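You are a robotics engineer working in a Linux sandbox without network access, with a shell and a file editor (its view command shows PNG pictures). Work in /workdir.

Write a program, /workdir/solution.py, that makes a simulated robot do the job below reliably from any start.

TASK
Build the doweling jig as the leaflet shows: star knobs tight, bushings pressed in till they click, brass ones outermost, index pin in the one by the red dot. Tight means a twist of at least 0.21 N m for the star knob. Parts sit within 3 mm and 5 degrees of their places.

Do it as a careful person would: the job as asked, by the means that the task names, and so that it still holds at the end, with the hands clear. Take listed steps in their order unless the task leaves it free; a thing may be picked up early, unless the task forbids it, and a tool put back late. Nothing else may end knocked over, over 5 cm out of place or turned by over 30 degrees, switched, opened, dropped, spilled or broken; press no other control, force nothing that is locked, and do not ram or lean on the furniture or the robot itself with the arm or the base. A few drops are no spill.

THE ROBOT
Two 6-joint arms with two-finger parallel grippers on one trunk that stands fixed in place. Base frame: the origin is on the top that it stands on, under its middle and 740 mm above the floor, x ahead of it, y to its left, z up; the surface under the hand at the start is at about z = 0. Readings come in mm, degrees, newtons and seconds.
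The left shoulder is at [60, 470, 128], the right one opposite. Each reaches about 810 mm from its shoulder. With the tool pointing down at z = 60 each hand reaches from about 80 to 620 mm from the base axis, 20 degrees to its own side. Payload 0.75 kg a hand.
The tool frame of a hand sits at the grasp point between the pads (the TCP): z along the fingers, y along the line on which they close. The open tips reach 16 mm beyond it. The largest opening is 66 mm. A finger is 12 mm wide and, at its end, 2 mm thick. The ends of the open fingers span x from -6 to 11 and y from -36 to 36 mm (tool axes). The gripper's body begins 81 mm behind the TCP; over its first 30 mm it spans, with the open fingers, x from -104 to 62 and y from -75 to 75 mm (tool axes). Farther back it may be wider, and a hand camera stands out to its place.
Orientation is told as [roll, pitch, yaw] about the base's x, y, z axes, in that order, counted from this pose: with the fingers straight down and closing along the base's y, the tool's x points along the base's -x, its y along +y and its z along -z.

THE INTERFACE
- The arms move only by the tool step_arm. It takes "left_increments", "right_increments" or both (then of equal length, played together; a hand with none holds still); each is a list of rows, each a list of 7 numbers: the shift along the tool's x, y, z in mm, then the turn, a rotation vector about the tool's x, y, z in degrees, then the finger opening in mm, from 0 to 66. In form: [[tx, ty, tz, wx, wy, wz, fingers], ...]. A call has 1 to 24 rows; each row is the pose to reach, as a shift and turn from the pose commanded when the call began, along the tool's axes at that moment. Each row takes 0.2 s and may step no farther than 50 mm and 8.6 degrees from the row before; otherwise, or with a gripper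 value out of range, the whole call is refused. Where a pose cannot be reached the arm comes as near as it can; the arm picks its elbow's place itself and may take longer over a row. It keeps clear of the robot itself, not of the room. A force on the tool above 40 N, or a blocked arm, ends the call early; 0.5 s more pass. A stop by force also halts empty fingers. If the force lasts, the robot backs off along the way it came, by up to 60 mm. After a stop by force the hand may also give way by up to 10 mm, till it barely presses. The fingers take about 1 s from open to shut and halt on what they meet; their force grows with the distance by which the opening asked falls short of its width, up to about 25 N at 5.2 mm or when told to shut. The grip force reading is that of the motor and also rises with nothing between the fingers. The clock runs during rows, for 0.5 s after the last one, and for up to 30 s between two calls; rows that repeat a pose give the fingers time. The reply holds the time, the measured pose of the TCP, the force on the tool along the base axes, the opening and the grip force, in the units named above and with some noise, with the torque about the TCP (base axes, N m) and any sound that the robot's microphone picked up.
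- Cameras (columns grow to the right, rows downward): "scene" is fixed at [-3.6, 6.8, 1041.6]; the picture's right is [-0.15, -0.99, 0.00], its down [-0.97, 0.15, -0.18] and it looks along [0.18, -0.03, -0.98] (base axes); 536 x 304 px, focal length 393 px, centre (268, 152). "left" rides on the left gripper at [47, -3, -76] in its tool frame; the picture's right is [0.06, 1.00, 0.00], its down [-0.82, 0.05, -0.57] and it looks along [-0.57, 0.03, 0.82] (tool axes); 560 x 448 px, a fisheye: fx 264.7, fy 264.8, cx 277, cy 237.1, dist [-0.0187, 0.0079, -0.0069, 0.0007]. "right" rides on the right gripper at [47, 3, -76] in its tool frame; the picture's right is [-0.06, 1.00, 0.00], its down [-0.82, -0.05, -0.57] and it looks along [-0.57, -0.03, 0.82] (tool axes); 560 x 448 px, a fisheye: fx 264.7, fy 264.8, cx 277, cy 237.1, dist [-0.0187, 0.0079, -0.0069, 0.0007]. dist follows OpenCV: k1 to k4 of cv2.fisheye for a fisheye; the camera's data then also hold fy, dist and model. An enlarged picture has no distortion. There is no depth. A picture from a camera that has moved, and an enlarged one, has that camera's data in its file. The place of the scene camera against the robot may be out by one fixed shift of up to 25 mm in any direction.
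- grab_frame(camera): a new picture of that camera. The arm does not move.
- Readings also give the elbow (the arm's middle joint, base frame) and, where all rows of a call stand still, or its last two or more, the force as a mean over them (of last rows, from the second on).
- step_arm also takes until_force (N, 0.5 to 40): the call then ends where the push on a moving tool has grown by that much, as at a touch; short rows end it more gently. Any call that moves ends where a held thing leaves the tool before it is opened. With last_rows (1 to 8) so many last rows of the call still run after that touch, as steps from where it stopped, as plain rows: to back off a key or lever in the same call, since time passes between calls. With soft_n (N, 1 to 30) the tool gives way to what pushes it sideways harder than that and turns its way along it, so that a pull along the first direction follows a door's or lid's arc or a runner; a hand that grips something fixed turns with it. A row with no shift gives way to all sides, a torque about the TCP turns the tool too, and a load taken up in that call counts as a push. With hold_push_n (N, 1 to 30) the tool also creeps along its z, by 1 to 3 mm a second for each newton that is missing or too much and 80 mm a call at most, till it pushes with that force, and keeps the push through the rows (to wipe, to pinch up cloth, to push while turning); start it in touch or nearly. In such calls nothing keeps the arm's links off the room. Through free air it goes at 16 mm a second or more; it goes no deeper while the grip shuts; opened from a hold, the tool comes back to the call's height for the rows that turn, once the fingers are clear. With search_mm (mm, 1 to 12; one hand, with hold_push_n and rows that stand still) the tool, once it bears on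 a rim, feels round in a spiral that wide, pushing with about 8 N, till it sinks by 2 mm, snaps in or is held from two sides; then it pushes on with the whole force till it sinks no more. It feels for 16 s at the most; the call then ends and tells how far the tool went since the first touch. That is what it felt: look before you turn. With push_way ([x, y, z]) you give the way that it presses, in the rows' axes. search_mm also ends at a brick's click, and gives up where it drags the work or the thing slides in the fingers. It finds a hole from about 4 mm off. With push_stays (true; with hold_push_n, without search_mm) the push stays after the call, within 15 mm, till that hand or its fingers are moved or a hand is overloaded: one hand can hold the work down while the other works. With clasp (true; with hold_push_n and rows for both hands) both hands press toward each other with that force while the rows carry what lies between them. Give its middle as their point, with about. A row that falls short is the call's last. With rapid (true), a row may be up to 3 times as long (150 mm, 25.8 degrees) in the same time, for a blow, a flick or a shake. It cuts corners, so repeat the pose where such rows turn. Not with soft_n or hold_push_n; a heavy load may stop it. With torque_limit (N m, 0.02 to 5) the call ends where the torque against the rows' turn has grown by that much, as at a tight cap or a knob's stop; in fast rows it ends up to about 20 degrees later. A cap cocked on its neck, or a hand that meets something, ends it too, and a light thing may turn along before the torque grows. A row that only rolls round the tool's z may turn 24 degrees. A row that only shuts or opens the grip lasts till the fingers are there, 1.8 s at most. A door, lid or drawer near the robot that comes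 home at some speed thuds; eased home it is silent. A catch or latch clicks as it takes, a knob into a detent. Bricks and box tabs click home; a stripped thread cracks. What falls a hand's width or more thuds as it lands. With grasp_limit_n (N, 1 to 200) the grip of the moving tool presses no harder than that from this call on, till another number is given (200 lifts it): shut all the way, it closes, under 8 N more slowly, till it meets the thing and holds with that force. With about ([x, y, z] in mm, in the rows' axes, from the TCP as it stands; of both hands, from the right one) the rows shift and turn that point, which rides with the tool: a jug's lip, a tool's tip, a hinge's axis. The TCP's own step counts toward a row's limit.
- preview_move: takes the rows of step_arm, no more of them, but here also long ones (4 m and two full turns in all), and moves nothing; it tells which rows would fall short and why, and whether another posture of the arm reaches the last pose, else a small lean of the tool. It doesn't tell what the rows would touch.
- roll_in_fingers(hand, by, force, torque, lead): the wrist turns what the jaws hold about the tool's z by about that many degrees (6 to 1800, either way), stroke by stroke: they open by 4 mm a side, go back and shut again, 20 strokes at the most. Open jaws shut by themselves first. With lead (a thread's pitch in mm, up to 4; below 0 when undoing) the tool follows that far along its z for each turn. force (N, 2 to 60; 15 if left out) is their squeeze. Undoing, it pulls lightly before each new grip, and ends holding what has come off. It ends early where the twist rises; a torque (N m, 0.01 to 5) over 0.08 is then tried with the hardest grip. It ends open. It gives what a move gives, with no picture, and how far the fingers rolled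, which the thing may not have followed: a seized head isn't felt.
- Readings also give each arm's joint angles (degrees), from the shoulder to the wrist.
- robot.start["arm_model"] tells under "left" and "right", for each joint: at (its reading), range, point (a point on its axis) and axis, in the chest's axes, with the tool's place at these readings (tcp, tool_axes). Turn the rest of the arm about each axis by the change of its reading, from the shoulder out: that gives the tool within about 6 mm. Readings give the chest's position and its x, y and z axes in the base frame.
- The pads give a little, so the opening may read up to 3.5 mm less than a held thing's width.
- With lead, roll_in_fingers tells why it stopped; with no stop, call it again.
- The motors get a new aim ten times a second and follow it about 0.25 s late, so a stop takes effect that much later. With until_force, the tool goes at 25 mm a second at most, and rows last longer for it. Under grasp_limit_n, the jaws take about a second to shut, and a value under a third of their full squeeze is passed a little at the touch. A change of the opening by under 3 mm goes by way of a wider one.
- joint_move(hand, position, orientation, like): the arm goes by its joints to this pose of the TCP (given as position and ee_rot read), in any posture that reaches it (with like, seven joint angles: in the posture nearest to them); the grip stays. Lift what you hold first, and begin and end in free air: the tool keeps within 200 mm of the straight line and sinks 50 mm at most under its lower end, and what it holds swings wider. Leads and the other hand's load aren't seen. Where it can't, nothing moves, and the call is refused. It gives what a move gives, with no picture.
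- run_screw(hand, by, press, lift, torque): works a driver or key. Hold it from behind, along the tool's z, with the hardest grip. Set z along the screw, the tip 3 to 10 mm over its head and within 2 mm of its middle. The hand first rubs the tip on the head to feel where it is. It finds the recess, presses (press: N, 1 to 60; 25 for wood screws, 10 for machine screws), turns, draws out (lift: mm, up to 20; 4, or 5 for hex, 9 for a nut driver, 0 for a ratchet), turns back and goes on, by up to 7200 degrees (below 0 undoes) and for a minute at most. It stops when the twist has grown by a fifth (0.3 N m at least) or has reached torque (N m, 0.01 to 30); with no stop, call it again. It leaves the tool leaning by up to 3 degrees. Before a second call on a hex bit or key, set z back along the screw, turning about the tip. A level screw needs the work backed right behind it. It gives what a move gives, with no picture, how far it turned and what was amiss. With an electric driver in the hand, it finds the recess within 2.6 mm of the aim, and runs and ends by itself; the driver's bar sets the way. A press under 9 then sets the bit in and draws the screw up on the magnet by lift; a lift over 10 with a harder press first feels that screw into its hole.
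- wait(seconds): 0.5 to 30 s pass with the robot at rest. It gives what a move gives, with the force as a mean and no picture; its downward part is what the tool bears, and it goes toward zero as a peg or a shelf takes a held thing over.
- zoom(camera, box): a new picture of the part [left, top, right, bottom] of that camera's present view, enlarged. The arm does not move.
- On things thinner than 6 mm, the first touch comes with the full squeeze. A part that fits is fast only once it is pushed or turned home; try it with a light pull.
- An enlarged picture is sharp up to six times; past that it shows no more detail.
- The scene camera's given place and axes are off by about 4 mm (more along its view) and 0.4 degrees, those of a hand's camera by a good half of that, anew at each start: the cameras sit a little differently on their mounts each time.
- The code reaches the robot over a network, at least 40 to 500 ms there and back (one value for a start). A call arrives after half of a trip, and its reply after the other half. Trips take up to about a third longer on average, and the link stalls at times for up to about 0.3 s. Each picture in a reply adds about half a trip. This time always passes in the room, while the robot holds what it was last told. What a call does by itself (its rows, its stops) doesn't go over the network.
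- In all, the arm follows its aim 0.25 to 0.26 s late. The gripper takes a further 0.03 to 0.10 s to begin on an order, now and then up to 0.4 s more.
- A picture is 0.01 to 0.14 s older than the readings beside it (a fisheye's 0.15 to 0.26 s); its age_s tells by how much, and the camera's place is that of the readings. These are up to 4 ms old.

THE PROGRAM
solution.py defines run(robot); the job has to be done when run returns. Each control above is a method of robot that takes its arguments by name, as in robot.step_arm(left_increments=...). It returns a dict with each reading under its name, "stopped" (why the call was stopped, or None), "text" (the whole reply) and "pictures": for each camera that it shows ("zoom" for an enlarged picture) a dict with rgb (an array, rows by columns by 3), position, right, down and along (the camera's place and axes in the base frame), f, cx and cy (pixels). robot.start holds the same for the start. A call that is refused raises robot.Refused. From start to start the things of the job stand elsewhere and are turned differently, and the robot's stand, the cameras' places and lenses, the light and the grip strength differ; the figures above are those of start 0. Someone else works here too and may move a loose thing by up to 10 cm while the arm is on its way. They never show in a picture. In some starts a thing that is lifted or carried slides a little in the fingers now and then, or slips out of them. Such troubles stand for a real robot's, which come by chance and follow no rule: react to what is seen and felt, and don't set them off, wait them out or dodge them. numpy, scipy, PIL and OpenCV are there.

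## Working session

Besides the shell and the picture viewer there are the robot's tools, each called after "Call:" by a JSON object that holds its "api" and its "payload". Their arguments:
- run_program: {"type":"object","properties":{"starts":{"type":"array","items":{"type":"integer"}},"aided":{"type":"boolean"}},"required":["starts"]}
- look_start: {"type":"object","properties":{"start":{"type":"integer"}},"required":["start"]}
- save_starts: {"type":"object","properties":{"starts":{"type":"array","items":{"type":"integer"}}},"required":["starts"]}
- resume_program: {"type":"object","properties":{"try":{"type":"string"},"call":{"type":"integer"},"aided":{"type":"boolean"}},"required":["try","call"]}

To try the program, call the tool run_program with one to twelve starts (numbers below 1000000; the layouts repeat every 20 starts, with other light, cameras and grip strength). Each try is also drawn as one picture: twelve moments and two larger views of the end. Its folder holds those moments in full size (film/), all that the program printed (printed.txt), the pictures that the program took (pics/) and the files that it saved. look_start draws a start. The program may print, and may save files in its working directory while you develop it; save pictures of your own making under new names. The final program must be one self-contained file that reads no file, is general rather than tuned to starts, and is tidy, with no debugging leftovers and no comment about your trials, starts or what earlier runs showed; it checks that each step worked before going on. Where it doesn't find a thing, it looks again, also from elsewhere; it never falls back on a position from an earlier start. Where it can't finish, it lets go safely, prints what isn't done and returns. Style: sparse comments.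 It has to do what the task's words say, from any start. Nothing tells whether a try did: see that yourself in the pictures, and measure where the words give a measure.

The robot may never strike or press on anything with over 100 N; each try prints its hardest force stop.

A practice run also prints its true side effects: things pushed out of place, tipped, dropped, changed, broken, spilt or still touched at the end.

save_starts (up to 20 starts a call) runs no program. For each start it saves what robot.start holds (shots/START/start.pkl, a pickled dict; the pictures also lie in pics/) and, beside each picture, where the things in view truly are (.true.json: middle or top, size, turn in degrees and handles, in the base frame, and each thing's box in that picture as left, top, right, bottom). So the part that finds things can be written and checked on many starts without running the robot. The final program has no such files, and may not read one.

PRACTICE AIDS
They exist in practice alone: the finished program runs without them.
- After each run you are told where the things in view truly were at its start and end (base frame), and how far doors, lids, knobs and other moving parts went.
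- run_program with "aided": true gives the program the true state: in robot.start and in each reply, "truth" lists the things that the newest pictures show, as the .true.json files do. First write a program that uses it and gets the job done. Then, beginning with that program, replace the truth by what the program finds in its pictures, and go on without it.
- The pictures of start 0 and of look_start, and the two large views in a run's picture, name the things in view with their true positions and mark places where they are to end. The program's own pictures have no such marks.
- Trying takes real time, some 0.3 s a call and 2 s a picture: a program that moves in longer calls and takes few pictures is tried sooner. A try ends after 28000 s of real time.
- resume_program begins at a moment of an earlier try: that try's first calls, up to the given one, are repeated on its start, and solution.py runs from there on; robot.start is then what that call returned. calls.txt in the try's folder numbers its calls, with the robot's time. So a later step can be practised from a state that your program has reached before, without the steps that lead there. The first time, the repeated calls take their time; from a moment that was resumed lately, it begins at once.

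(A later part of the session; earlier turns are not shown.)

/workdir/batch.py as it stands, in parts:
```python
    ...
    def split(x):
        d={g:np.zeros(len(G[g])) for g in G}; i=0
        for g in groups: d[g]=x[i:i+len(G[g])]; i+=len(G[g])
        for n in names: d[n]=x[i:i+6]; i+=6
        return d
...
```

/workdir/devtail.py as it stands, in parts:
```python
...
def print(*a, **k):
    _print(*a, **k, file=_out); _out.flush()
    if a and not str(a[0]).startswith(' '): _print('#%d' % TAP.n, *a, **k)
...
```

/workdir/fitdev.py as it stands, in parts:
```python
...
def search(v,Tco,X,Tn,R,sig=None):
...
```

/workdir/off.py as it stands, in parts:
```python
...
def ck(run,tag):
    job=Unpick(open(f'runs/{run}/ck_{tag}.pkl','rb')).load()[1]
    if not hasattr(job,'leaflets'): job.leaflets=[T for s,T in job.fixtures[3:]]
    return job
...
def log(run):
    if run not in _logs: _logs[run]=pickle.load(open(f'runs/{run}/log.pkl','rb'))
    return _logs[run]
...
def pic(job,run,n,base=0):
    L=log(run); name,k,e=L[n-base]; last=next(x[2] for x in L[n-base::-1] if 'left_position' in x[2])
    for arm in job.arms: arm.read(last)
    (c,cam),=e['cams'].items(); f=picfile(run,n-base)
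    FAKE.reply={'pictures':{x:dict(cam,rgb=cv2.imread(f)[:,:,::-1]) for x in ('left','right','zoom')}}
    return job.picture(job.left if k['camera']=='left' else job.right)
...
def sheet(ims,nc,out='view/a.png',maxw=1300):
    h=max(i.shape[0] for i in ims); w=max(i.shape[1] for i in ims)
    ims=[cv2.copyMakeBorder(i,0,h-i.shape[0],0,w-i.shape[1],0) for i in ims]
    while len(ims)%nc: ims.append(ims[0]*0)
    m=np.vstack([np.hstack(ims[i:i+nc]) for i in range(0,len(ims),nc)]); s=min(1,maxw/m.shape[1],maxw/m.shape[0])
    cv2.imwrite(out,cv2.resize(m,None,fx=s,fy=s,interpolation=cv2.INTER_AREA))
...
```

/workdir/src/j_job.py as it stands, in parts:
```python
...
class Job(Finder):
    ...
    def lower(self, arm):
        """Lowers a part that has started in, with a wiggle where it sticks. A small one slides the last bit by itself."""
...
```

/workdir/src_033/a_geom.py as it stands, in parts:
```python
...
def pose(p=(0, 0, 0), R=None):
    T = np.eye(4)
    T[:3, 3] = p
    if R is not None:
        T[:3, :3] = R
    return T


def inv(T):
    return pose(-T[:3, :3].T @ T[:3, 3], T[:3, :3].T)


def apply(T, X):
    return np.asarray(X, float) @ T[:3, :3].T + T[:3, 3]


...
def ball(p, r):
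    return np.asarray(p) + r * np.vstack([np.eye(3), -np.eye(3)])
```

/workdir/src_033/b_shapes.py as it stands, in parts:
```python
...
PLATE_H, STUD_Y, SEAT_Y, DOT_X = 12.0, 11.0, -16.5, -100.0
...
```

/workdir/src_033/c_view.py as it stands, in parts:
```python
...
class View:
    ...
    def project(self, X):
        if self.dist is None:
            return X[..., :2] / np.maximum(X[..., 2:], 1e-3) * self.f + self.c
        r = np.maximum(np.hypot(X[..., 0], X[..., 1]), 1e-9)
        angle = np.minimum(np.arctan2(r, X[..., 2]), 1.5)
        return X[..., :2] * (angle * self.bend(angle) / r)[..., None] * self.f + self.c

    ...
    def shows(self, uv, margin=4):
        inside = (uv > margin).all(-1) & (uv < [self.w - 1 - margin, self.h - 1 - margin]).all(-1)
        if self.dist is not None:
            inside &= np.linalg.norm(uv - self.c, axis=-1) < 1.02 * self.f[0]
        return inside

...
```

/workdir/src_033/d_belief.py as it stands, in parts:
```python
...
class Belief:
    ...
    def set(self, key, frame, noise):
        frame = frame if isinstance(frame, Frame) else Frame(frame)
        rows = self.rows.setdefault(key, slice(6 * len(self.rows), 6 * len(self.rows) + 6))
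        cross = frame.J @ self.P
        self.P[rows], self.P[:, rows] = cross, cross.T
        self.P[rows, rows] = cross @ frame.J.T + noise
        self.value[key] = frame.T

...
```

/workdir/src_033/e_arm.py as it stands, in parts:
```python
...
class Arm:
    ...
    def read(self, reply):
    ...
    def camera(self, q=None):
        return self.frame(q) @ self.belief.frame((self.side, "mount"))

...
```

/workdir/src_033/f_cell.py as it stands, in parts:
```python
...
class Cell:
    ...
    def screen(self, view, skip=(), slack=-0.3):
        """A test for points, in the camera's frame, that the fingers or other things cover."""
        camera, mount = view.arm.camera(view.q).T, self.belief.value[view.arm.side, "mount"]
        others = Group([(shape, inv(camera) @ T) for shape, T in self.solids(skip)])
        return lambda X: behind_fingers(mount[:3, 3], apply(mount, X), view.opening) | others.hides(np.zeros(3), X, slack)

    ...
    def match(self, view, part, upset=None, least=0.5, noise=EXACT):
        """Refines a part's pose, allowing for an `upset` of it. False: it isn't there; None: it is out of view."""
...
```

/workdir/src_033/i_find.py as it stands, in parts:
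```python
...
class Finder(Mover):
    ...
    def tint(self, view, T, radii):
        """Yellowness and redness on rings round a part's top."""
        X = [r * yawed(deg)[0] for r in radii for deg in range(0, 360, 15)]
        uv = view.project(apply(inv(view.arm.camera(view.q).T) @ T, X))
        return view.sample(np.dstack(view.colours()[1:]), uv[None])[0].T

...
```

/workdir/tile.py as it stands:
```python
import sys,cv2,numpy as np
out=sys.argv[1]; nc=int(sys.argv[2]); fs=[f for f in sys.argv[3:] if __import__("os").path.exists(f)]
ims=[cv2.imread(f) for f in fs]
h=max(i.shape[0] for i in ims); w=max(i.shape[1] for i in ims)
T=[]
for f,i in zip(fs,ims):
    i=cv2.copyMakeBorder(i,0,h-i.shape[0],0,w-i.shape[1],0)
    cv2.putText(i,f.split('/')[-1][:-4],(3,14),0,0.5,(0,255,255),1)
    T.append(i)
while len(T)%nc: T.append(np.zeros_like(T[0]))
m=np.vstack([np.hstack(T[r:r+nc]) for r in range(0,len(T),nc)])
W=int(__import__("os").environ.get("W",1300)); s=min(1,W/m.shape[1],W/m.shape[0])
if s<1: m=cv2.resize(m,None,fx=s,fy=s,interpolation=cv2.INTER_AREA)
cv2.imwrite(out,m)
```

```bash
cd /workdir && awk '/== step 3/{f=1} f' runs/034_start202/detail.txt | cut -c1-200 | head -60; grep -n "found" runs/034_start202/detail.txt | cut -c1-400; grep "trial washer" runs/034_start202/detail.txt | head -3
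```

```text
 == step 3 fit_washer call 155 t 291
  #157 match washer BAD q0.16 n291 s3 b18 / q0.20 n289 s2 b22 [0. 0. 0.]
Trying again: the washer is not where it was.
  #161 trial washer q0.27 n163 s4 b17
  #161 trial washer q0.28 n134 s9 b17
  #161 trial washer q0.30 n165 s4 b23
  #161 trial washer q0.32 n165 s4 b24
  #161 trial washer q0.27 n165 s2 b18
  #161 trial washer q0.24 n161 s4 b17
  #161 trial washer q0.26 n165 s5 b19
  #161 trial washer q0.31 n164 s6 b25
  #165 trial washer q0.27 n39 s16 b3
  #165 trial washer q0.19 n71 s10 b4
  #165 trial washer q0.24 n56 s14 b6
  #165 trial washer q0.12 n107 s2 b5
  #165 trial washer q0.32 n49 s15 b6
  #165 trial washer q0.22 n48 s11 b5
  #165 trial washer q0.30 n64 s11 b9
  #165 trial washer q0.26 n57 s13 b6
  #165 trial washer q0.23 n66 s9 b6
  #165 trial washer q0.25 n69 s13 b6
  #165 trial washer q0.32 n60 s13 b7
  #165 trial washer q0.19 n78 s9 b4
  #165 trial washer q0.26 n83 s9 b6
  #165 trial washer q0.31 n60 s16 b6
  #165 trial washer q0.18 n122 s3 b8
  #165 trial washer q0.23 n75 s11 b4
  #167 trial washer q0.37 n46 s7 b6
  #167 trial washer q0.27 n74 s13 b9
  #167 trial washer q0.25 n71 s7 b7
  #167 trial washer q0.29 n55 s8 b7
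  #167 trial washer q0.28 n51 s9 b5
  #167 trial washer q0.33 n61 s9 b6
  #167 trial washer q0.23 n80 s11 b6
  #167 trial washer q0.30 n81 s10 b9
  #167 trial washer q0.32 n71 s6 b8
  #167 trial washer q0.30 n81 s11 b9
  #167 trial washer q0.28 n91 s10 b11
  #167 trial washer q0.28 n89 s5 b9
  #167 trial washer q0.28 n94 s7 b9
  #167 trial washer q0.28 n91 s6 b9
  #167 trial washer q0.31 n88 s8 b9
  #167 trial washer q0.29 n65 s6 b8
  #169 trial washer q0.20 n99 s1 b7
  #169 trial washer q0.25 n99 s8 b11
  #169 trial washer q0.22 n99 s1 b11
  #169 trial washer q0.24 n100 s1 b11
  #169 trial washer q0.25 n100 s1 b11
  #169 trial washer q0.26 n99 s3 b11
  #169 trial washer q0.22 n101 s4 b9
  #169 trial washer q0.22 n100 s2 b9
  #169 trial washer q0.20 n101 s0 b9
  #169 trial washer q0.20 n99 s2 b8
  #169 trial washer q0.23 n100 s2 b9
  #169 trial washer q0.23 n101 s3 b7
  #169 trial washer q0.27 n99 s13 b9
  #169 trial washer q0.26 n101 s1 b9
  #169 trial washer q0.21 n99 s3 b9
  #169 trial washer q0.24 n100 s1 b11
  #171 trial washer q0.20 n100 s1 b8
89:  found [('bushing', [283, -246, 36]), ('fence', [277, 48, 30]), ('plate', [371, 219, 19]), ('washer ', [247, 275, 10]), ('index p', [439, -250, 46]), ('washer', [247, 250, 25]), ('washer', [247, 300, 26]), ('star kn', [196, -97, 24]), ('star kn', [55, -182, 24]), ('steel b', [255, -172, 45]), ('steel b', [258, -272, 45]), ('steel b', [260, -322, 45]), ('steel b', [309, -220, 45]), ('brass b', 
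  #29 trial washer stand q1.00 n138 s2 b29
  #29 trial washer q0.63 n79 s5 b25
  #29 trial washer q0.73 n81 s1 b27
```

View /workdir/runs/034_start202/film.png

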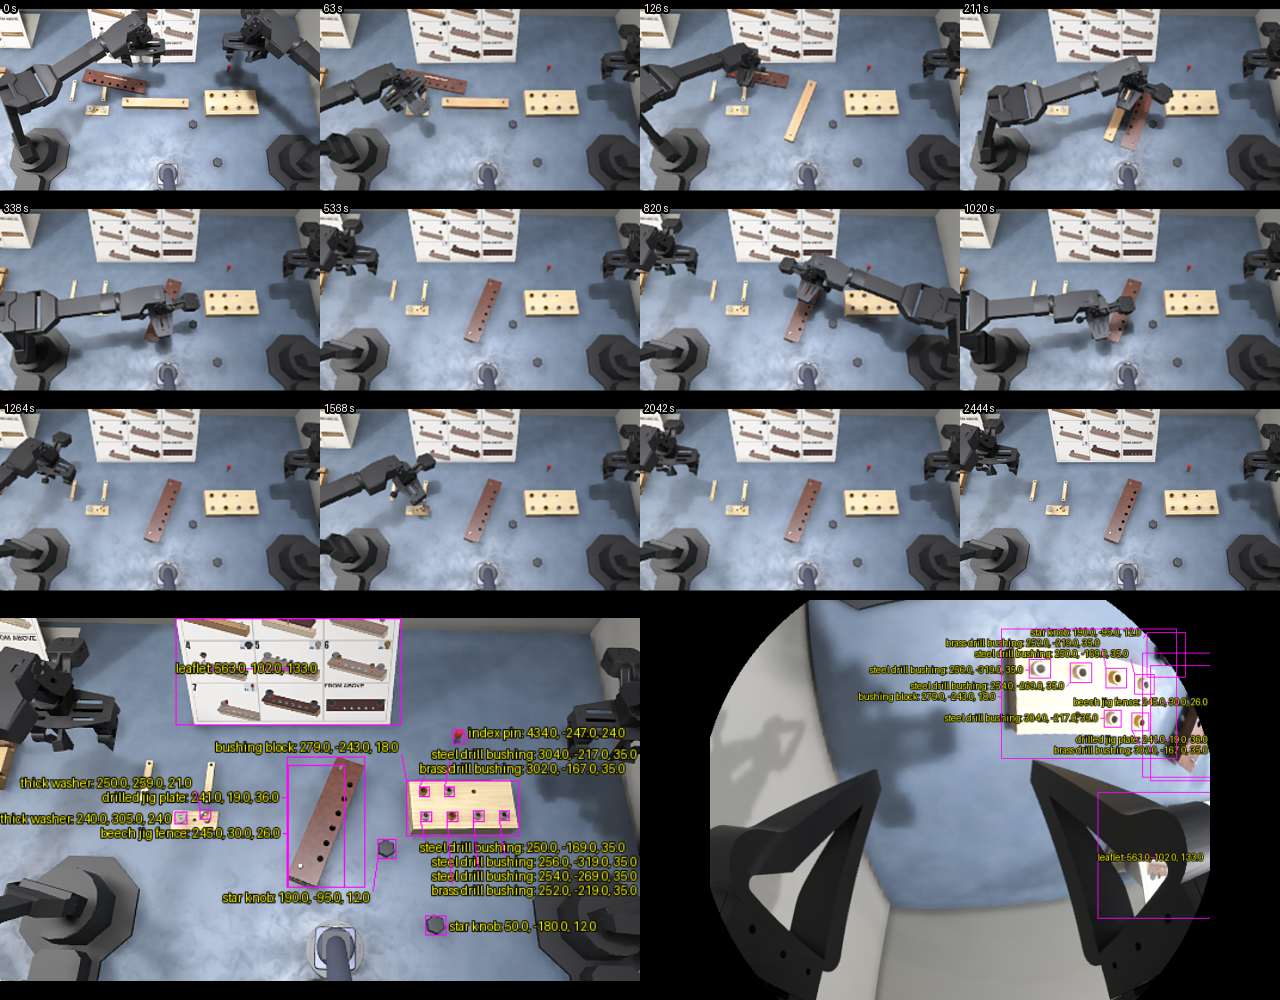

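```bash
cd /workdir && awk '/== step 2/{f=1} /== step 3/{f=0} f' runs/034_start202/detail.txt | cut -c1-170 | awk '/trial/{n++; if(n>4) next} !/trial/{n=0} 1'; ls runs/034_start202/fit0[01]* | sed 's/.*fit//; s/.jpg//' | tr '\n' ' '
```

```text
 == step 2 fit_plate call 58 t 121
  #60 match plate BAD q0.16 n235 s2 b12 / q0.22 n231 s4 b18 [0. 0. 0.]
Trying again: the plate is not where it was.
  #64 trial plate q0.60 n112 s3 b28
  #66 trial plate q0.57 n191 s1 b21
  #66 trial plate q0.88 n186 s6 b47
  #66 trial plate q0.60 n186 s1 b24
  #68 match plate ok  q0.94 n231 s6 b63 [-0.4  0.7 -0. ]
  #68 trial plate q1.00 n231 s2 b68
  #68 trial plate q0.62 n250 s1 b36
  #73 match plate ok  q0.99 n259 s3 b79 [-0.5  0.3  0.2] grip [ 3.  -0.1  7.5] tilt 2.1
   stud view [120. 110. -40.] shown 1.00 cost 50
  #75 match fence ok  q0.84 n142 s4 b35 / q0.83 n142 s2 b34 [ 0.5 -0.3  0.1]
   stud view [60. 80. -0.] shown 0.83 cost 55
  #77 match fence ok  q0.90 n157 s3 b45 [-0.3  0.2  0. ]
  #79 match plate ok  q0.32 n257 s12 b26 / q0.94 n247 s6 b68 [-0.1 -0.1 -5.7] grip [ 3.   0.  13.3] tilt 0.7
Trying again: the plate has slid in the fingers.
  #83 step_arm STOP: stopped in row 10 (left hand): the held thing left the tool; the commanded pose is now the measured one
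Trying again: the left arm stopped in row 10 (left hand): the held thing left the tool; the commanded pose is now the measured one.
  #88 trial plate q0.94 n160 s2 b52
  #88 trial plate q0.57 n189 s1 b20
  #88 trial plate q0.76 n188 s6 b31
  #88 trial plate q0.50 n177 s2 b17
  #90 match plate ok  q0.97 n234 s3 b67 [-0.6  0.2  0.6]
  #90 trial plate q0.96 n234 s0 b67
  #90 trial plate q0.57 n251 s0 b30
  #97 match plate ok  q0.98 n258 s1 b78 [-0.4 -0.3 -0.1] grip [4.3 0.1 8.3] tilt 0.6
   stud view [120. 110. -40.] shown 1.00 cost 50
  #99 match fence ok  q0.86 n142 s1 b36 / q0.85 n142 s0 b36 [ 0.5 -0.2  0.1]
   stud view [60. 80. -0.] shown 0.83 cost 55
  #101 match fence ok  q0.87 n154 s1 b42 / q0.86 n154 s0 b41 [-0.4 -0.2 -0. ]
  #103 match plate ok  q0.94 n258 s0 b71 [-0.1 -0.   0.1] grip [4.3 0.  8.2] tilt 0.6
  #104 step_arm STOP: stopped in row 5 (left hand): the held thing left the tool; the commanded pose is now the measured one
Trying again: the left arm stopped in row 5 (left hand): the held thing left the tool; the commanded pose is now the measured one.
  #109 trial plate q0.43 n106 s7 b7
  #109 trial plate q0.53 n115 s14 b10
  #109 trial plate q0.56 n109 s7 b8
  #111 trial plate q0.56 n180 s5 b22
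  #113 match plate ok  q1.00 n234 s9 b68 [ 1.  -0.9  0.9]
  #113 trial plate q1.00 n234 s0 b67
  #113 trial plate q0.59 n253 s0 b30
  #119 match plate ok  q0.99 n260 s1 b81 [ 0.6  0.1 -0.1] grip [3.8 0.1 6.1] tilt 0.2
   stud view [120. 110. -40.] shown 1.00 cost 50
  #122 match fence ok  q0.84 n142 s14 b35 / q0.84 n142 s0 b35 [ 0.7  1.8 -0.6]
   stud view [60. 80. -0.] shown 0.83 cost 55
  #124 match fence ok  q0.92 n155 s2 b45 [-0.2  0.4  0.1]
  #126 match plate ok  q0.28 n259 s12 b25 / q0.95 n247 s6 b70 [-0.  -0.  -6.3] grip [ 3.8  0.1 12.4] tilt 0.4
Trying again: the plate has slid in the fingers.
  #129 step_arm STOP: stopped in row 17 (left hand): the held thing left the tool; the commanded pose is now the measured one
Trying again: the left arm stopped in row 17 (left hand): the held thing left the tool; the commanded pose is now the measured one.
  #133 trial plate q0.88 n151 s17 b42
  #133 trial plate q0.55 n150 s14 b20
  #133 trial plate q0.56 n146 s0 b22
  #133 trial plate q0.45 n146 s0 b17
  #135 match plate ok  q1.00 n239 s3 b70 [-0.6  0.7  0.8]
  #135 trial plate q1.00 n239 s0 b70
  #135 trial plate q0.56 n255 s0 b31
  #141 match plate ok  q0.99 n260 s0 b80 [0.2 0.1 0.1] grip [3.5 0.1 3.9] tilt 1.0
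   stud view [120. 110. -40.] shown 1.00 cost 50
  #143 match fence ok  q0.84 n140 s5 b34 / q0.85 n141 s0 b35 [ 0.2  1.1 -0.1]
   stud view [60. 80.  0.] shown 0.83 cost 55
  #145 match fence ok  q0.90 n155 s3 b44 [ 0.   0.6 -0.1]
  #147 match plate ok  q0.97 n262 s0 b78 [-0.  0.  0.] grip [3.5 0.1 3.9] tilt 0.9
  #149 match plate ok  q0.99 n262 s0 b81 [0. 0. 0.] grip [3.5 0.1 3.9] tilt 0.9
  #150 aimed [ 0.5 -0.2  6.3] [ 0.1 -0.1 -0. ] F [ 3.1 -5.  -2.1] w 57.7
  #151 dipped [-0.3  1.  -5.5] [-0.7  0.9  0.1] F [-2.6  6.3  1. ] w 57.7
  #152 down [-0.1 -0.  -1. ] [-0.1  0.2 -0. ] F [ 0.9 -0.3  8. ] w 57.7
  #155 match plate ok  q0.97 n229 s5 b61 [ 0.  -0.   0.7]
   height 0.1
0003 0005 0007 0009 0011 0013 0017 0019 0021 0023 0025 0027 0029 0032 0033 0035 0036 0038 0040 0042 0045 0051 0053 0058 0060 0064 0066 0068 0073 0075 0077 0079 0088 0090 0097 0099 0101 0103 0109 0111 0113 0119 0122 0124 0126 0133 0135 0141 0143 0145 0147 0149 0155 0157 0161 0165 0167 0169 0171 0173 0175 0176 0178 0179 0181 0182 0184 0185 0187 0188 0191 0192 0194 0195 0197 0198 
```

```bash
cd /workdir && W=1280 python tile.py view/a.png 4 runs/034_start202/fit0{060,066,068,088,090,109,111,113,133,135,141,155,157,161,029,032}.jpg
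```

```text
(no output)
```

View /workdir/view/a.png

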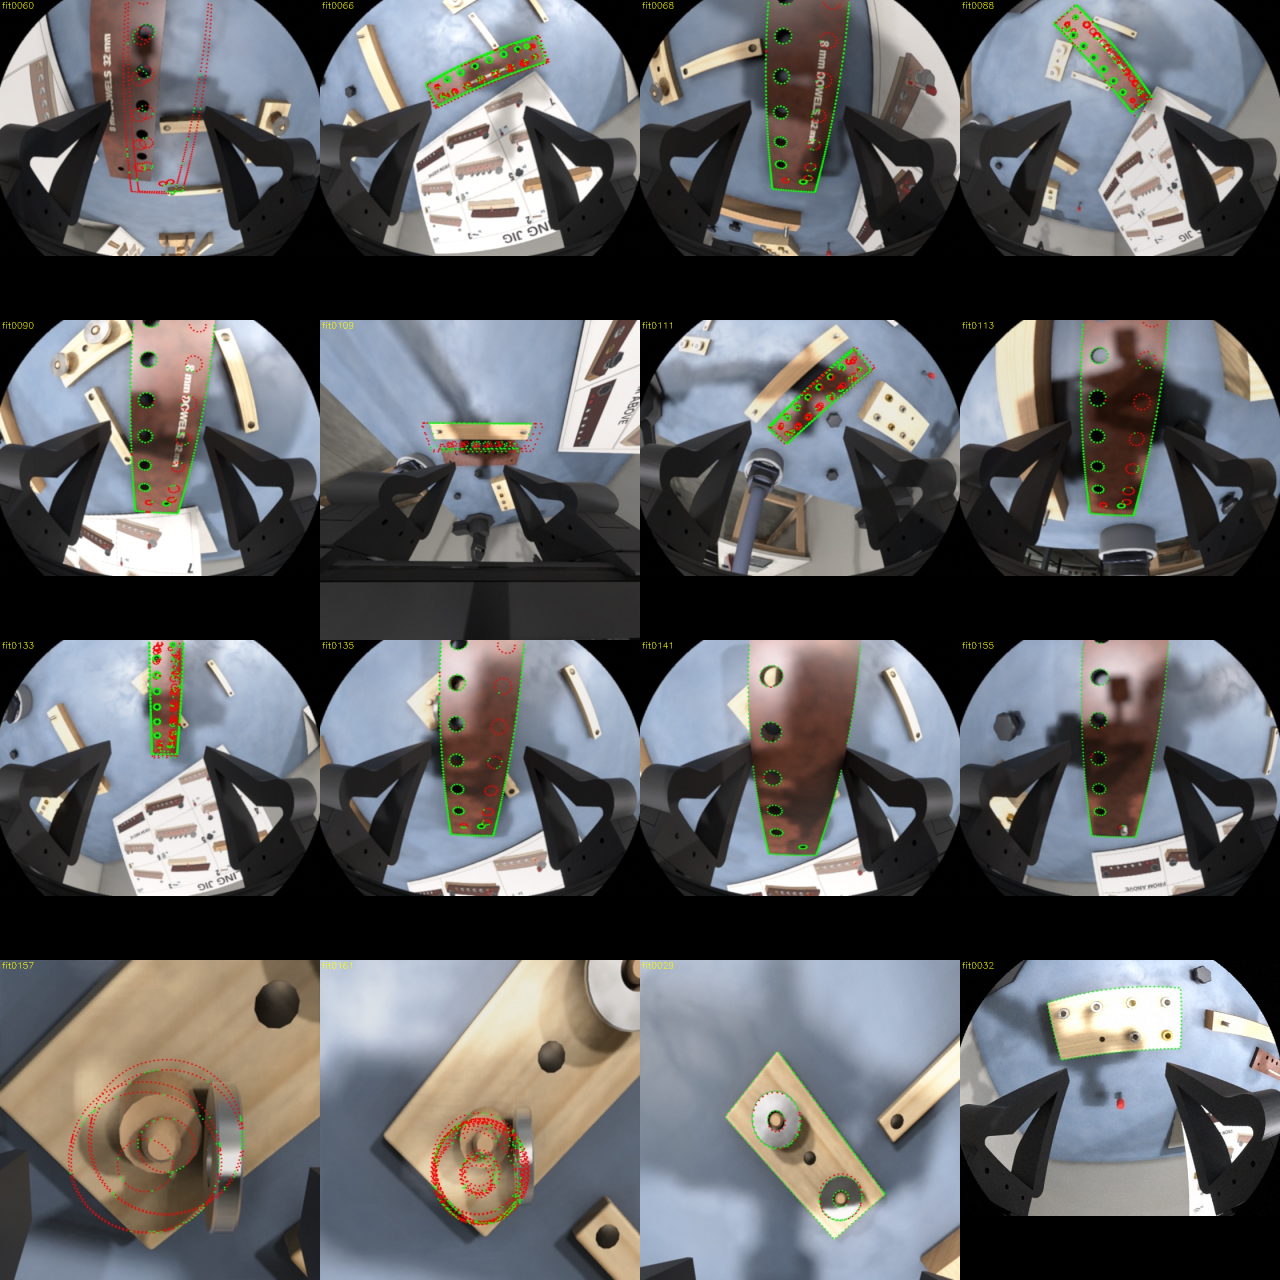

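```bash
cd /workdir && python - <<'E'
import glob,re,numpy as np,collections
seen=set()
for f in sorted(glob.glob('runs/0[23]*/detail.txt')):
    txt=open(f).read()
    if 'INJECT' in txt and 'slip' in txt.lower().split('inject')[1][:40]: continue
    out=[];step='';last=None
    for l in txt.split('\n'):
        m=re.match(r' == step (\d+) (\S+)',l)
        if m: step=m.group(1); last=None
        m=re.search(r'match (.*?) ok .*grip \[(.*?)\] tilt (\S+)',l)
        if m:
            g=np.r_[np.array(m.group(2).split(),float),float(m.group(3))]
            if last is not None and (np.linalg.norm((g-last)[:3])>1.5 or abs(g-last)[3]>3): out.append('%s:%s dx%.1f dz%.1f dt%.0f'%(step,m.group(1)[:5],*(g-last)[[0,2,3]]))
            last=g
        if 'STOP' in l and 'left the tool' in l: out.append('%s:DROP%s'%(step,'' if last is None else '(z%.0f)'%last[2])); last=None
        if 'Trying' in l and 'slid' not in l: last=None
    if out: print(f[5:17],' | '.join(out)[:330])
E
```

```text
020_start11/ :steel dx1.4 dz7.6 dt1 | :brass dx-1.9 dz0.2 dt10 | :star  dx-3.9 dz-13.3 dt-10 | :star  dx3.5 dz2.6 dt0 | :washe dx5.4 dz9.1 dt3 | :washe dx-4.6 dz0.6 dt-2
020_start12/ :steel dx-0.1 dz5.1 dt-0 | :steel dx0.3 dz0.7 dt9 | :steel dx0.4 dz-0.9 dt-8 | :brass dx1.4 dz0.9 dt-0 | :brass dx-1.7 dz-2.2 dt9 | :star  dx-3.2 dz-8.1 dt-9 | :washe dx2.6 dz11.9 dt9 | :washe dx0.6 dz-1.6 dt-9
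020_start14/ :steel dx0.6 dz7.0 dt-1 | :steel dx0.7 dz-0.5 dt10 | :brass dx-0.9 dz-2.6 dt-10 | :brass dx1.3 dz0.9 dt7 | :star  dx-9.1 dz-7.6 dt12 | :star  dx4.1 dz-1.5 dt-19 | :washe dx3.5 dz12.6 dt10 | :washe dx0.4 dz-2.2 dt-9
021_start103 7:steel dx0.4 dz2.0 dt1 | 7:steel dx-4.6 dz-5.9 dt-44 | 10:DROP(z10) | 11:brass dx-7.8 dz-4.6 dt-45 | 13:index dx-1.6 dz0.6 dt-9
021_start104 6:star  dx-6.3 dz10.0 dt-2 | 6:star  dx1.2 dz-15.0 dt-1
021_start108 4:DROP | 5:star  dx9.9 dz-4.0 dt-45 | 5:star  dx-0.6 dz4.0 dt3
021_start110 3:washe dx0.4 dz1.5 dt1 | 5:star  dx-5.5 dz8.0 dt1 | 5:star  dx-1.1 dz-13.2 dt2 | 6:star  dx7.8 dz-3.2 dt-45
021_start113 2:plate dx0.0 dz4.7 dt-1 | 6:star  dx-0.8 dz2.1 dt-2 | 6:DROP | 8:steel dx-1.1 dz-1.5 dt-43
021_start117 1:fence dx1.0 dz4.2 dt0 | 2:plate dx1.3 dz1.0 dt19 | 2:plate dx-0.5 dz4.4 dt0
022_start128 6:star  dx-2.0 dz0.0 dt0 | 13:index dx-2.5 dz-7.2 dt17 | 13:index dx-3.6 dz-0.7 dt15
022_start133 2:plate dx-0.1 dz2.8 dt0 | 5:star  dx-0.7 dz1.1 dt5
022_start135 6:star  dx-4.7 dz0.0 dt-19
022_start137 2:plate dx0.9 dz0.5 dt12 | 6:star  dx-0.5 dz2.0 dt3
022_start138 5:star  dx-0.7 dz2.4 dt0 | 5:star  dx-3.9 dz-3.5 dt-8 | 5:star  dx-0.4 dz1.4 dt4 | 5:star  dx-1.2 dz0.9 dt5
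023_start141 2:plate dx-0.1 dz2.9 dt0
023_start144 2:plate dx0.0 dz5.5 dt-0
023_start153 2:plate dx-0.2 dz5.6 dt-0 | 2:DROP
023_start158 6:star  dx-2.8 dz0.2 dt-17
024_start173 2:plate dx-1.2 dz-3.6 dt0 | 3:washe dx0.2 dz1.5 dt2 | 6:star  dx-0.7 dz1.9 dt2
024_start178 5:star  dx-0.1 dz-0.4 dt-4 | 5:star  dx-4.1 dz-0.7 dt-16
029_start163 2:plate dx0.4 dz-0.5 dt5 | 2:plate dx0.4 dz-1.3 dt6
029_start166 6:star  dx-2.1 dz0.6 dt-10
029_start168 2:DROP | 3:washe dx-0.7 dz0.6 dt6
030_start188 13:index dx-0.2 dz2.2 dt-0
031_start187 5:star  dx0.3 dz1.6 dt1 | 5:star  dx5.9 dz-7.6 dt-44 | 5:star  dx-0.6 dz3.7 dt3
032_start167 1:DROP(z-4) | 1:DROP(z-6) | 2:plate dx-0.1 dz4.6 dt-1 | 2:plate dx-0.6 dz-5.2 dt0 | 2:plate dx-0.1 dz2.6 dt-0 | 5:star  dx-0.7 dz1.8 dt3
032_start180 6:DROP(z-1)
032_start186 6:star  dx-1.8 dz-0.2 dt-10
032_start187 1:DROP
032_start188 2:plate dx0.0 dz3.6 dt0
033_start189 2:DROP(z6) | 5:star  dx-0.6 dz1.4 dt-2 | 5:star  dx-0.7 dz1.5 dt4 | 5:star  dx2.8 dz-3.9 dt-4
033_start192 3:washe dx-0.2 dz2.7 dt0 | 5:star  dx-0.8 dz1.7 dt3 | 6:star  dx-0.4 dz2.4 dt2
033_start194 5:star  dx2.2 dz-1.6 dt-4
033_start195 5:star  dx2.3 dz-0.3 dt-19
033_start196 5:DROP(z-3) | 5:DROP
033_start197 2:plate dx1.6 dz0.8 dt19 | 6:star  dx-0.2 dz-0.1 dt-4
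034_start198 2:plate dx-0.3 dz2.7 dt-0 | 6:star  dx-2.8 dz-2.4 dt-11
034_start199 6:star  dx-0.8 dz1.6 dt4 | 9:DROP | 9:steel dx0.1 dz2.3 dt-0 | 10:steel dx-0.1 dz1.8 dt-1
034_start202 2:plate dx0.0 dz5.8 dt-1 | 2:DROP(z13) | 2:DROP(z8) | 2:plate dx0.0 dz6.3 dt0 | 2:DROP(z12)
034_start203 6:star  dx-0.5 dz2.1 dt1 | 11:brass dx0.1 dz2.4 dt0
034_start205 1:fence dx3.3 dz6.7 dt-1 | 2:plate dx0.1 dz1.8 dt-3 | 5:star  dx-0.6 dz1.4 dt3 | 5:star  dx1.2 dz-0.5 dt-4
```

```bash
cd /workdir && grep -n "found" runs/034_start205/detail.txt | cut -c1-330; awk '/== step 5/{f=1} /== step 7/{f=0} f' runs/034_start205/detail.txt | grep -v -E "regrip|stroke|   step" | cut -c1-170 | awk '/trial/{n++; if(n>1) next} !/trial/{n=0} 1' | head -70; awk '/== step 0/{f=1} /== step 1 /{f=0} f' runs/034_start205/detail.txt | grep "trial star"
```

```text
125:  found [('bushing', [208, -247, 36]), ('fence', [228, 55, 30]), ('plate', [230, 373, 22]), ('washer ', [139, 278, 10]), ('index p', [316, -204, 47]), ('washer', [139, 253, 26]), ('washer', [139, 303, 25]), ('star kn', [99, -123, 23]), ('star kn', [157, -272, 24]), ('steel b', [180, -271, 45]), ('steel b', [186, -171, 45]), 
 == step 5 fit_knob call 153 t 323
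  #156 match star knob ok  q0.60 n272 s6 b68 / q0.62 n269 s5 b61 [-0.2  0.5 -0.6]
  #165 match star knob ok  q0.82 n258 s3 b75 / q0.82 n258 s1 b75 [0.7 0.3 0.1] grip [-0.7 -0.  -1.3] tilt 2.0
  #168 match plate ok  q0.82 n222 s2 b47 / q0.83 n222 s1 b47 [0.6 0.3 0.3]
  #170 match star knob ok  q0.47 n230 s12 b43 / q0.78 n235 s1 b65 [-0.4 -0.5 -1.4] grip [-1.3  0.1  0.1] tilt 4.7
Trying again: the star knob has slid in the fingers.
  #175 match star knob BAD q0.69 n253 s0 b64 / q0.69 n253 s0 b64 [0. 0. 0.] grip [-1.3  0.1  0.1] tilt 4.7
  #175 match star knob ok  q0.69 n253 s0 b64 / q0.69 n253 s0 b64 [ 0. -0. -0.] grip [-1.3  0.1  0.2] tilt 4.8
  #180 match star knob ok  q0.68 n239 s4 b69 / q0.68 n239 s4 b69 [ 0.5  0.4 -0.9]
  #182 match star knob ok  q0.72 n248 s2 b66 / q0.72 n248 s2 b65 [-0.   0.  -0.2]
  #189 match star knob ok  q0.87 n244 s0 b72 / q0.88 n244 s0 b73 [-0.2  0.1  0.2] grip [-0.1  0.3 -0.3] tilt 0.7
  #192 match plate ok  q0.81 n181 s1 b30 / q0.81 n181 s1 b30 [ 0.2 -0.   0.1]
  #194 match star knob ok  q0.93 n223 s0 b67 [-0.  0. -0.] grip [-0.1  0.2 -0.3] tilt 0.7
  #194 match plate ok  q0.83 n167 s2 b30 [ 0.3 -0.1  0.5]
  #196 aimed [-0.1  0.7  4.9] [ 0.4  0.9 -0.1] F [ 6.4 10.9  0.5] w 28.8
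  #197 dipped [-1.  -0.2 -1.6] [0.2 0.1 0.2] F [0.9 2.8 7.6] w 28.8
  #198 match star knob ok  q0.93 n249 s1 b74 [-0. -0. -0.] grip [-0.2  0.2 -0.3] tilt 1.0
   pull 6.2 rose 0.83 stayed 0.72
   pull 6.2 rose 0.84 stayed 0.51
  #245 step_arm STOP: stopped in row 12 (right hand): the torque grew by the amount asked; the commanded pose is now the measured one
   tight after 1711
  #264 match plate ok  q0.93 n204 s7 b79 [-3.4 -2.2  0.2]
 == step 6 fit_knob call 264 t 581
Trying again: no hand can take the star knob to its place.
  #268 trial star knob q0.54 n32 s13 b1
  #282 match star knob BAD q0.34 n83 s3 b7 [0. 0. 0.]
  #284 match bushing block ok  q1.00 n86 s1 b23 [-0.3 -0.2 -0.1]
  #285 trial star knob q0.28 n116 s1 b13
  #287 match bushing block ok  q1.00 n93 s1 b27 [ 0.2 -0.1 -0.2]
  #288 trial star knob q0.33 n111 s3 b15
  #290 match bushing block ok  q1.00 n69 s1 b18 [-0.3 -0.1 -0.1]
  #291 trial star knob q0.37 n99 s9 b16
  #294 match plate ok  q0.85 n170 s1 b49 / q0.86 n170 s0 b50 [-0.7 -0.1  0.1]
  #295 trial star knob q0.36 n106 s7 b14
  #297 match plate ok  q0.94 n238 s1 b76 [-0.3 -0.2 -0.2]
  #298 trial star knob q0.42 n97 s3 b16
  #300 match plate ok  q0.95 n180 s0 b54 [ 0.   0.  -0.1]
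  #301 trial star knob q0.41 n104 s4 b18
  #303 match plate ok  q0.79 n118 s2 b20 / q0.80 n118 s1 b21 [-0.3 -0.5 -0.3]
  #304 trial star knob q0.24 n73 s1 b8
  #306 match washer stand ok  q1.00 n64 s0 b14 [-0.3 -0.  -0.1]
  #307 trial star knob q0.43 n86 s4 b16
  #328 match star knob BAD q0.38 n46 s2 b5 [0. 0. 0.]
  #330 trial star knob q0.45 n27 s10 b5
  #350 match star knob ok  q0.54 n230 s1 b53 [-0.  -0.  -0.1]
  #352 match star knob BAD q0.45 n265 s2 b55 / q0.44 n265 s1 b53 [0. 0. 0.]
Trying again: the star knob is not where it was.
  #356 trial star knob q0.77 n164 s0 b62
  #358 match star knob ok  q0.61 n233 s1 b70 [-0.2 -0.3 -0. ]
  #360 match star knob ok  q0.60 n248 s1 b64 / q0.58 n250 s1 b67 [ 0.1  0.2 -0.2]
  #367 match star knob ok  q0.82 n237 s5 b65 / q0.82 n237 s1 b65 [-0.7  0.8  0.3] grip [ 0.1  0.3 -0.4] tilt 3.6
  #370 match plate ok  q0.89 n141 s1 b35 [-0.2  0.  -0.1]
  #372 match star knob ok  q0.78 n214 s0 b62 / q0.78 n214 s0 b62 [ 0.  -0.   0.1] grip [ 0.1  0.4 -0.4] tilt 3.6
  #372 match plate ok  q0.80 n134 s4 b39 [-0.1 -0.1  0.1]
  #374 aimed [-0.4  0.5  6.6] [ 0.9 -0.6  0.1] F [ 0.4  3.  -0.2] w 28.8
  #375 dipped [-0.3 -0.5 -1.4] [ 0.3 -0.5  0.2] F [2.3 9.  8.9] w 28.8
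  #376 match star knob ok  q0.74 n243 s1 b63 / q0.73 n243 s0 b62 [-0.1  0.  -0. ] grip [ 0.1  0.4 -0.4] tilt 4.0
   pull 6.6 rose 0.83 stayed 0.63
   pull 6.6 rose 0.93 stayed 0.70
  #406 step_arm STOP: stopped in row 6 (right hand): the torque grew by the amount asked; the commanded pose is now the measured one
   tight after 1715
  #418 match plate ok  q0.97 n104 s1 b27 [-0.2  1.   0. ]
  #44 trial star knob q0.73 n141 s6 b48
  #44 trial star knob q0.78 n142 s16 b53
  #44 trial star knob q0.78 n142 s4 b53
  #46 trial star knob q0.36 n141 s3 b23
  #46 trial star knob q0.34 n139 s2 b22
  #46 trial star knob q0.40 n131 s3 b24
  #49 trial star knob q0.65 n16 s6 b3
  #49 trial star knob q0.57 n20 s3 b4
  #49 trial star knob q0.54 n22 s2 b5
  #52 trial star knob q0.54 n46 s12 b10
  #52 trial star knob q0.56 n44 s14 b9
  #52 trial star knob q0.58 n57 s11 b16
```

```bash
cd /workdir && sed -n 1,75p src/c_view.py; sed -n 70,139p src/d_belief.py; sed -n 80,130p devtail.py
```

```text
# ---------------------------------------------------------------- pictures

class View:
    """One picture with its lens."""

    def __init__(self, picture):
        self.rgb = np.ascontiguousarray(picture["rgb"], dtype=np.uint8)
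        self.h, self.w = self.rgb.shape[:2]
        U, _, Vt = np.linalg.svd(np.column_stack([picture[k] for k in ("right", "down", "along")]))
        self.stated = pose(picture["position"], U @ Vt)
        self.f = np.array([picture["f"], picture.get("fy", picture["f"])], float)
        self.c = np.array([picture["cx"], picture["cy"]], float) - 0.5
        self.dist = picture["dist"] if picture.get("model") == "fisheye" else None
        self.tones = np.sqrt(self.rgb.astype(np.float32) + 8)
        self._maps = None
        self.arm, self.q, self.opening, self.white = None, None, 0.0, np.ones(3)

    def bend(self, angle):
        a2, k = angle * angle, self.dist
        return 1 + a2 * (k[0] + a2 * (k[1] + a2 * (k[2] + a2 * k[3])))

    def project(self, X):
        if self.dist is None:
            return X[..., :2] / np.maximum(X[..., 2:], 1e-3) * self.f + self.c
        r = np.maximum(np.hypot(X[..., 0], X[..., 1]), 1e-9)
        angle = np.minimum(np.arctan2(r, X[..., 2]), 1.5)
        return X[..., :2] * (angle * self.bend(angle) / r)[..., None] * self.f + self.c

    def rays(self, uv):
        m = (np.asarray(uv, float) - self.c) / self.f
        if self.dist is None:
            return unit(np.concatenate([m, np.ones_like(m[..., :1])], -1))
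        r = np.maximum(np.linalg.norm(m, axis=-1), 1e-9)
        angle = r
        for _ in range(6):
            angle = r / self.bend(angle)
        return np.concatenate([m * (np.sin(angle) / r)[..., None], np.cos(angle)[..., None]], -1)

    def shows(self, uv, margin=4):
        inside = (uv > margin).all(-1) & (uv < [self.w - 1 - margin, self.h - 1 - margin]).all(-1)
        if self.dist is not None:
            inside &= np.linalg.norm(uv - self.c, axis=-1) < 1.02 * self.f[0]
        return inside

    def sample(self, image, uv):
        uv = uv.astype(np.float32)
        return cv2.remap(image, uv[..., 0], uv[..., 1], cv2.INTER_LINEAR, borderMode=cv2.BORDER_REPLICATE)

    def colours(self):
        """Brightness, yellowness and redness, with the camera's cast taken out."""
        rgb = cv2.GaussianBlur(self.rgb.astype(np.float32), (0, 0), 0.8)
        burnt = np.clip((rgb.min(2, keepdims=True) - 215) / 35, 0, 1)
        r, g, b = np.moveaxis(rgb / self.white ** (1 - burnt), 2, 0).astype(np.float32)
        yellow = (g - b) / (g + b + 20)
        return (r + g + b) / 3, yellow, (r - g) / (r + g + 20) - np.maximum(yellow, 0)

    def edge_maps(self):
        """How surely each pixel lies on a sharp edge, for eight directions of its normal."""
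        if self._maps is None:
            fine, soft = (cv2.GaussianBlur(self.tones, (0, 0), s) for s in (0.9, 3.5))
            gx, gy = (cv2.Sobel(fine - 0.7 * soft, cv2.CV_32F, *d, scale=1 / 8) for d in ((1, 0), (0, 1)))
            xx, xy, yy = (gx * gx).sum(2), (gx * gy).sum(2), (gy * gy).sum(2)
            size = np.sqrt(xx + yy)
            normal = np.arctan2(2 * xy, xx - yy)
            strength = size * size / (size * size + (2.5 * np.median(size) + 0.03) ** 2)
            strength *= size > 0.75 * cv2.dilate(size, np.ones((3, 3), np.uint8))
            self._maps = np.stack([255 * strength * np.maximum(np.cos(normal - k * np.pi / 4), 0) ** 2
                                   for k in range(8)]).astype(np.uint8)
        return self._maps

    def nearest_edges(self, uv, normal, reach):
        """Offset, contrast and polarity of the best edge within `reach` pixels along each normal."""
        s = np.arange(-reach - 2, reach + 2.01, 0.5)
            dx = gain @ (b + H @ (gap(frame.T, T) + frame.J @ dx))
            for key, value in before.items():
                d = dx[self.rows[key]]
                self.value[key] = value + d if value.ndim == 1 else value @ nudge(d)
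        self.P -= gain @ H @ frame.J @ self.P
        self.P = (self.P + self.P.T) / 2


class Part:
    """A thing whose pose is kept against what carries it: the table, a hand or another part."""

    def __init__(self, belief, kind, name):
        self.belief, self.kind, self.shape, self.name = belief, kind, kind.shape, name
        self.parent, self.known, self.last = None, False, None
        self.seat, self.turned, self.fast, self.company = None, 0.0, False, []

    def frame(self):
        own = self.belief.frame(self)
        return self.parent.frame() @ own if self.parent else own

    @property
    def T(self):
        return self.frame().T

    @property
    def local(self):
        return self.belief.value[self]

    @property
    def root(self):
        """The part that has to move for this one to move."""
        return self.parent.root if isinstance(self.parent, Part) else self

    @property
    def placed(self):
        return self.known and self.root.known

    @property
    def held(self):
        return self.known and self.parent is not None and not isinstance(self.parent, Part)

    def cloud(self):
        return apply(self.T, self.shape.cloud())

    def put(self, parent, T, noise):
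        self.parent, self.known = parent, True
        self.belief.set(self, T, noise)

    def hand_to(self, parent, noise):
        self.put(parent, parent.frame().inverse() @ self.frame() if parent else self.frame(), noise)

    def turn(self, deg):
        """Names another of its like sides the front."""
        self.put(self.parent, self.belief.frame(self) @ flat(0, 0, 0, deg), 0)

    def lose(self):
        if self.known:
            self.last = self.T
            self.hand_to(None, doubt(1, 1))
        self.known = False

    def loosen(self, mm, deg):
        self.belief.loosen(self, doubt(mm, deg))

    def rests(self):
        """Takes in that the part stands upright on the table."""
        T = self.T
        level = pose([*T[:2, 3], self.kind.height], align(T[:3, 2], UP) @ T[:3, :3])
        H = np.diag([0, 0, 1 / 0.2 ** 2, 1 / (0.1 * DEG) ** 2, 1 / (0.1 * DEG) ** 2, 0])
        self.belief.observe(self.frame, level, H, np.zeros(6), 0)
    self.stepno = getattr(self, 'stepno', -1) + 1
    if self.stepno >= UNTIL: raise Trouble('dev stop')
    checkpoint(self, str(TAP.n)); print(' == step %d %s call %d t %.0f' % (self.stepno, step.__name__, TAP.n, TAP.last['t']))
    r = _persist(self, step, *a)
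    if self.stepno == 0: print('  found', [(p.name[:7], p.T[:3, 3].round().astype(int).tolist()) if p.known else (p.name, None) for p in self.parts], 'wall', self.wall, 'leaflets', [(T[:2, 3], round(yaw_of(T))) for T in self.leaflets])
    return r
def _rc(self):
    checkpoint(self, '%d_r' % TAP.n); _recover(self)
def _in(self, robot):
    if not RESUME: return _init(self, robot)
    old = restore(RESUME); self.__dict__ = old.__dict__
    for arm in self.arms: arm.cell = self; arm.__dict__.setdefault('squeeze', 200); arm.__dict__.setdefault('limit', 200)
    if not hasattr(self, 'leaflets'): self.leaflets = [T for s, T in self.fixtures[3:]]
    self.first = self.stepno; self.stepno -= 1
    if RESUME.endswith('_r.pkl'): _recover(self)
Job.persist, Job.recover, Job.__init__ = _ps, _rc, _in
Job.steps = lambda self: _steps(self)[getattr(self, 'first', 0):]
def run(robot):
    global TAP
    TAP = Tap(robot); t0 = time.time()
    LOG.append(('start', {}, {a: b for a, b in robot.start.items() if a != 'pictures'}))
    LOG[0][2]['cams0'] = {c: {a: b for a, b in p.items() if a != 'rgb'} for c, p in robot.start.get('pictures', {}).items()}
    try:
        _run(TAP)
    except Exception:
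        print(traceback.format_exc()[-900:])
    finally:
        pickle.dump(LOG, open('log.pkl', 'wb'))
        print('sim %.0f s' % TAP.last.get('t', 0), 'real %.0f s' % (time.time() - t0), 'cpu %.0f s' % time.process_time())
```

```bash
cd /workdir && cat > dot1.py <<'E'
from off import *
import re
ims=[]
for run in sorted(os.path.basename(r) for r in glob.glob('runs/03[234]_*')):
    txt=open(f'runs/{run}/detail.txt').read()
    m=re.search(r'== step 3 \S+ call (\d+)',txt); m5=re.search(r'== step 5 \S+ call (\d+)',txt)
    if not m: continue
    n=int(m.group(1)); L=log(run); job=ck(run,n); out=[]
    for i in range(n-2,int(m5.group(1)) if m5 else n+250):
        if i>=len(L) or L[i][0]!='grab_frame': continue
        v=pic(job,run,i); cam=inv(v.arm.camera(v.q).T)
        T=job.plate.T@pose([DOT_X,SEAT_Y,0]); X=apply(cam@T,ball(np.zeros(3),7))
        if not v.shows(v.project(X),8).all() or job.screen(v,[job.plate])(X).any() or np.linalg.norm(X[0])>220: continue
        job.match(v,job.plate)
        T=job.plate.T@pose([DOT_X,SEAT_Y,0])
        a,b=(np.median(job.tint(v,T,[r])[1]) for r in (2.5,8))
        out.append('%.0f:%.2f/%.2f'%(np.linalg.norm(X[0]),a,b))
        if len(out)==1:
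            u=v.project(apply(inv(v.arm.camera(v.q).T),T[:3,3])).astype(int); ims.append(cv2.resize(cv2.getRectSubPix(v.rgb[:,:,::-1].copy(),(80,80),tuple(map(float,u))),None,fx=2,fy=2))
        if len(out)>2: break
    print(run,out)
sheet(ims,8)
E
python dot1.py
```

```text
032_start163 ['178:0.43/0.08']
032_start167 ['180:0.44/0.09']
032_start180 ['172:0.43/0.09', '122:0.48/0.10', '123:0.48/0.10']
032_start183 ['180:0.44/0.09', '129:0.47/0.11', '125:0.23/0.11']
032_start185 ['137:0.49/0.10']
032_start186 ['140:0.46/0.09']
032_start187 ['183:0.43/0.09']
032_start188 ['176:0.45/0.11']
033_start189 ['144:0.33/0.07', '135:0.48/0.10']
033_start190 ['140:0.48/0.10']
033_start191 ['143:-0.01/0.01', '136:0.47/0.10']
033_start192 ['148:-0.01/0.03', '142:0.48/0.10']
033_start194 ['145:0.01/0.02', '138:0.47/0.09']
033_start195 ['142:0.40/0.06', '138:0.47/0.09']
033_start196 ['125:0.46/0.10', '121:0.45/0.10']
033_start197 ['143:0.08/0.06', '139:0.48/0.10']
034_start198 ['143:0.45/0.09']
034_start199 ['145:-0.02/0.01', '139:0.47/0.10']
034_start200 ['173:0.43/0.11', '125:0.47/0.10', '111:0.47/0.10']
034_start201 ['176:0.43/0.09', '119:0.48/0.10', '112:0.46/0.10']
034_start202 ['211:0.11/0.11', '214:0.07/0.07', '212:0.12/0.11']
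034_start203 ['180:0.42/0.08', '129:0.46/0.09']
034_start205 ['142:-0.03/0.00', '138:0.44/0.09']
```

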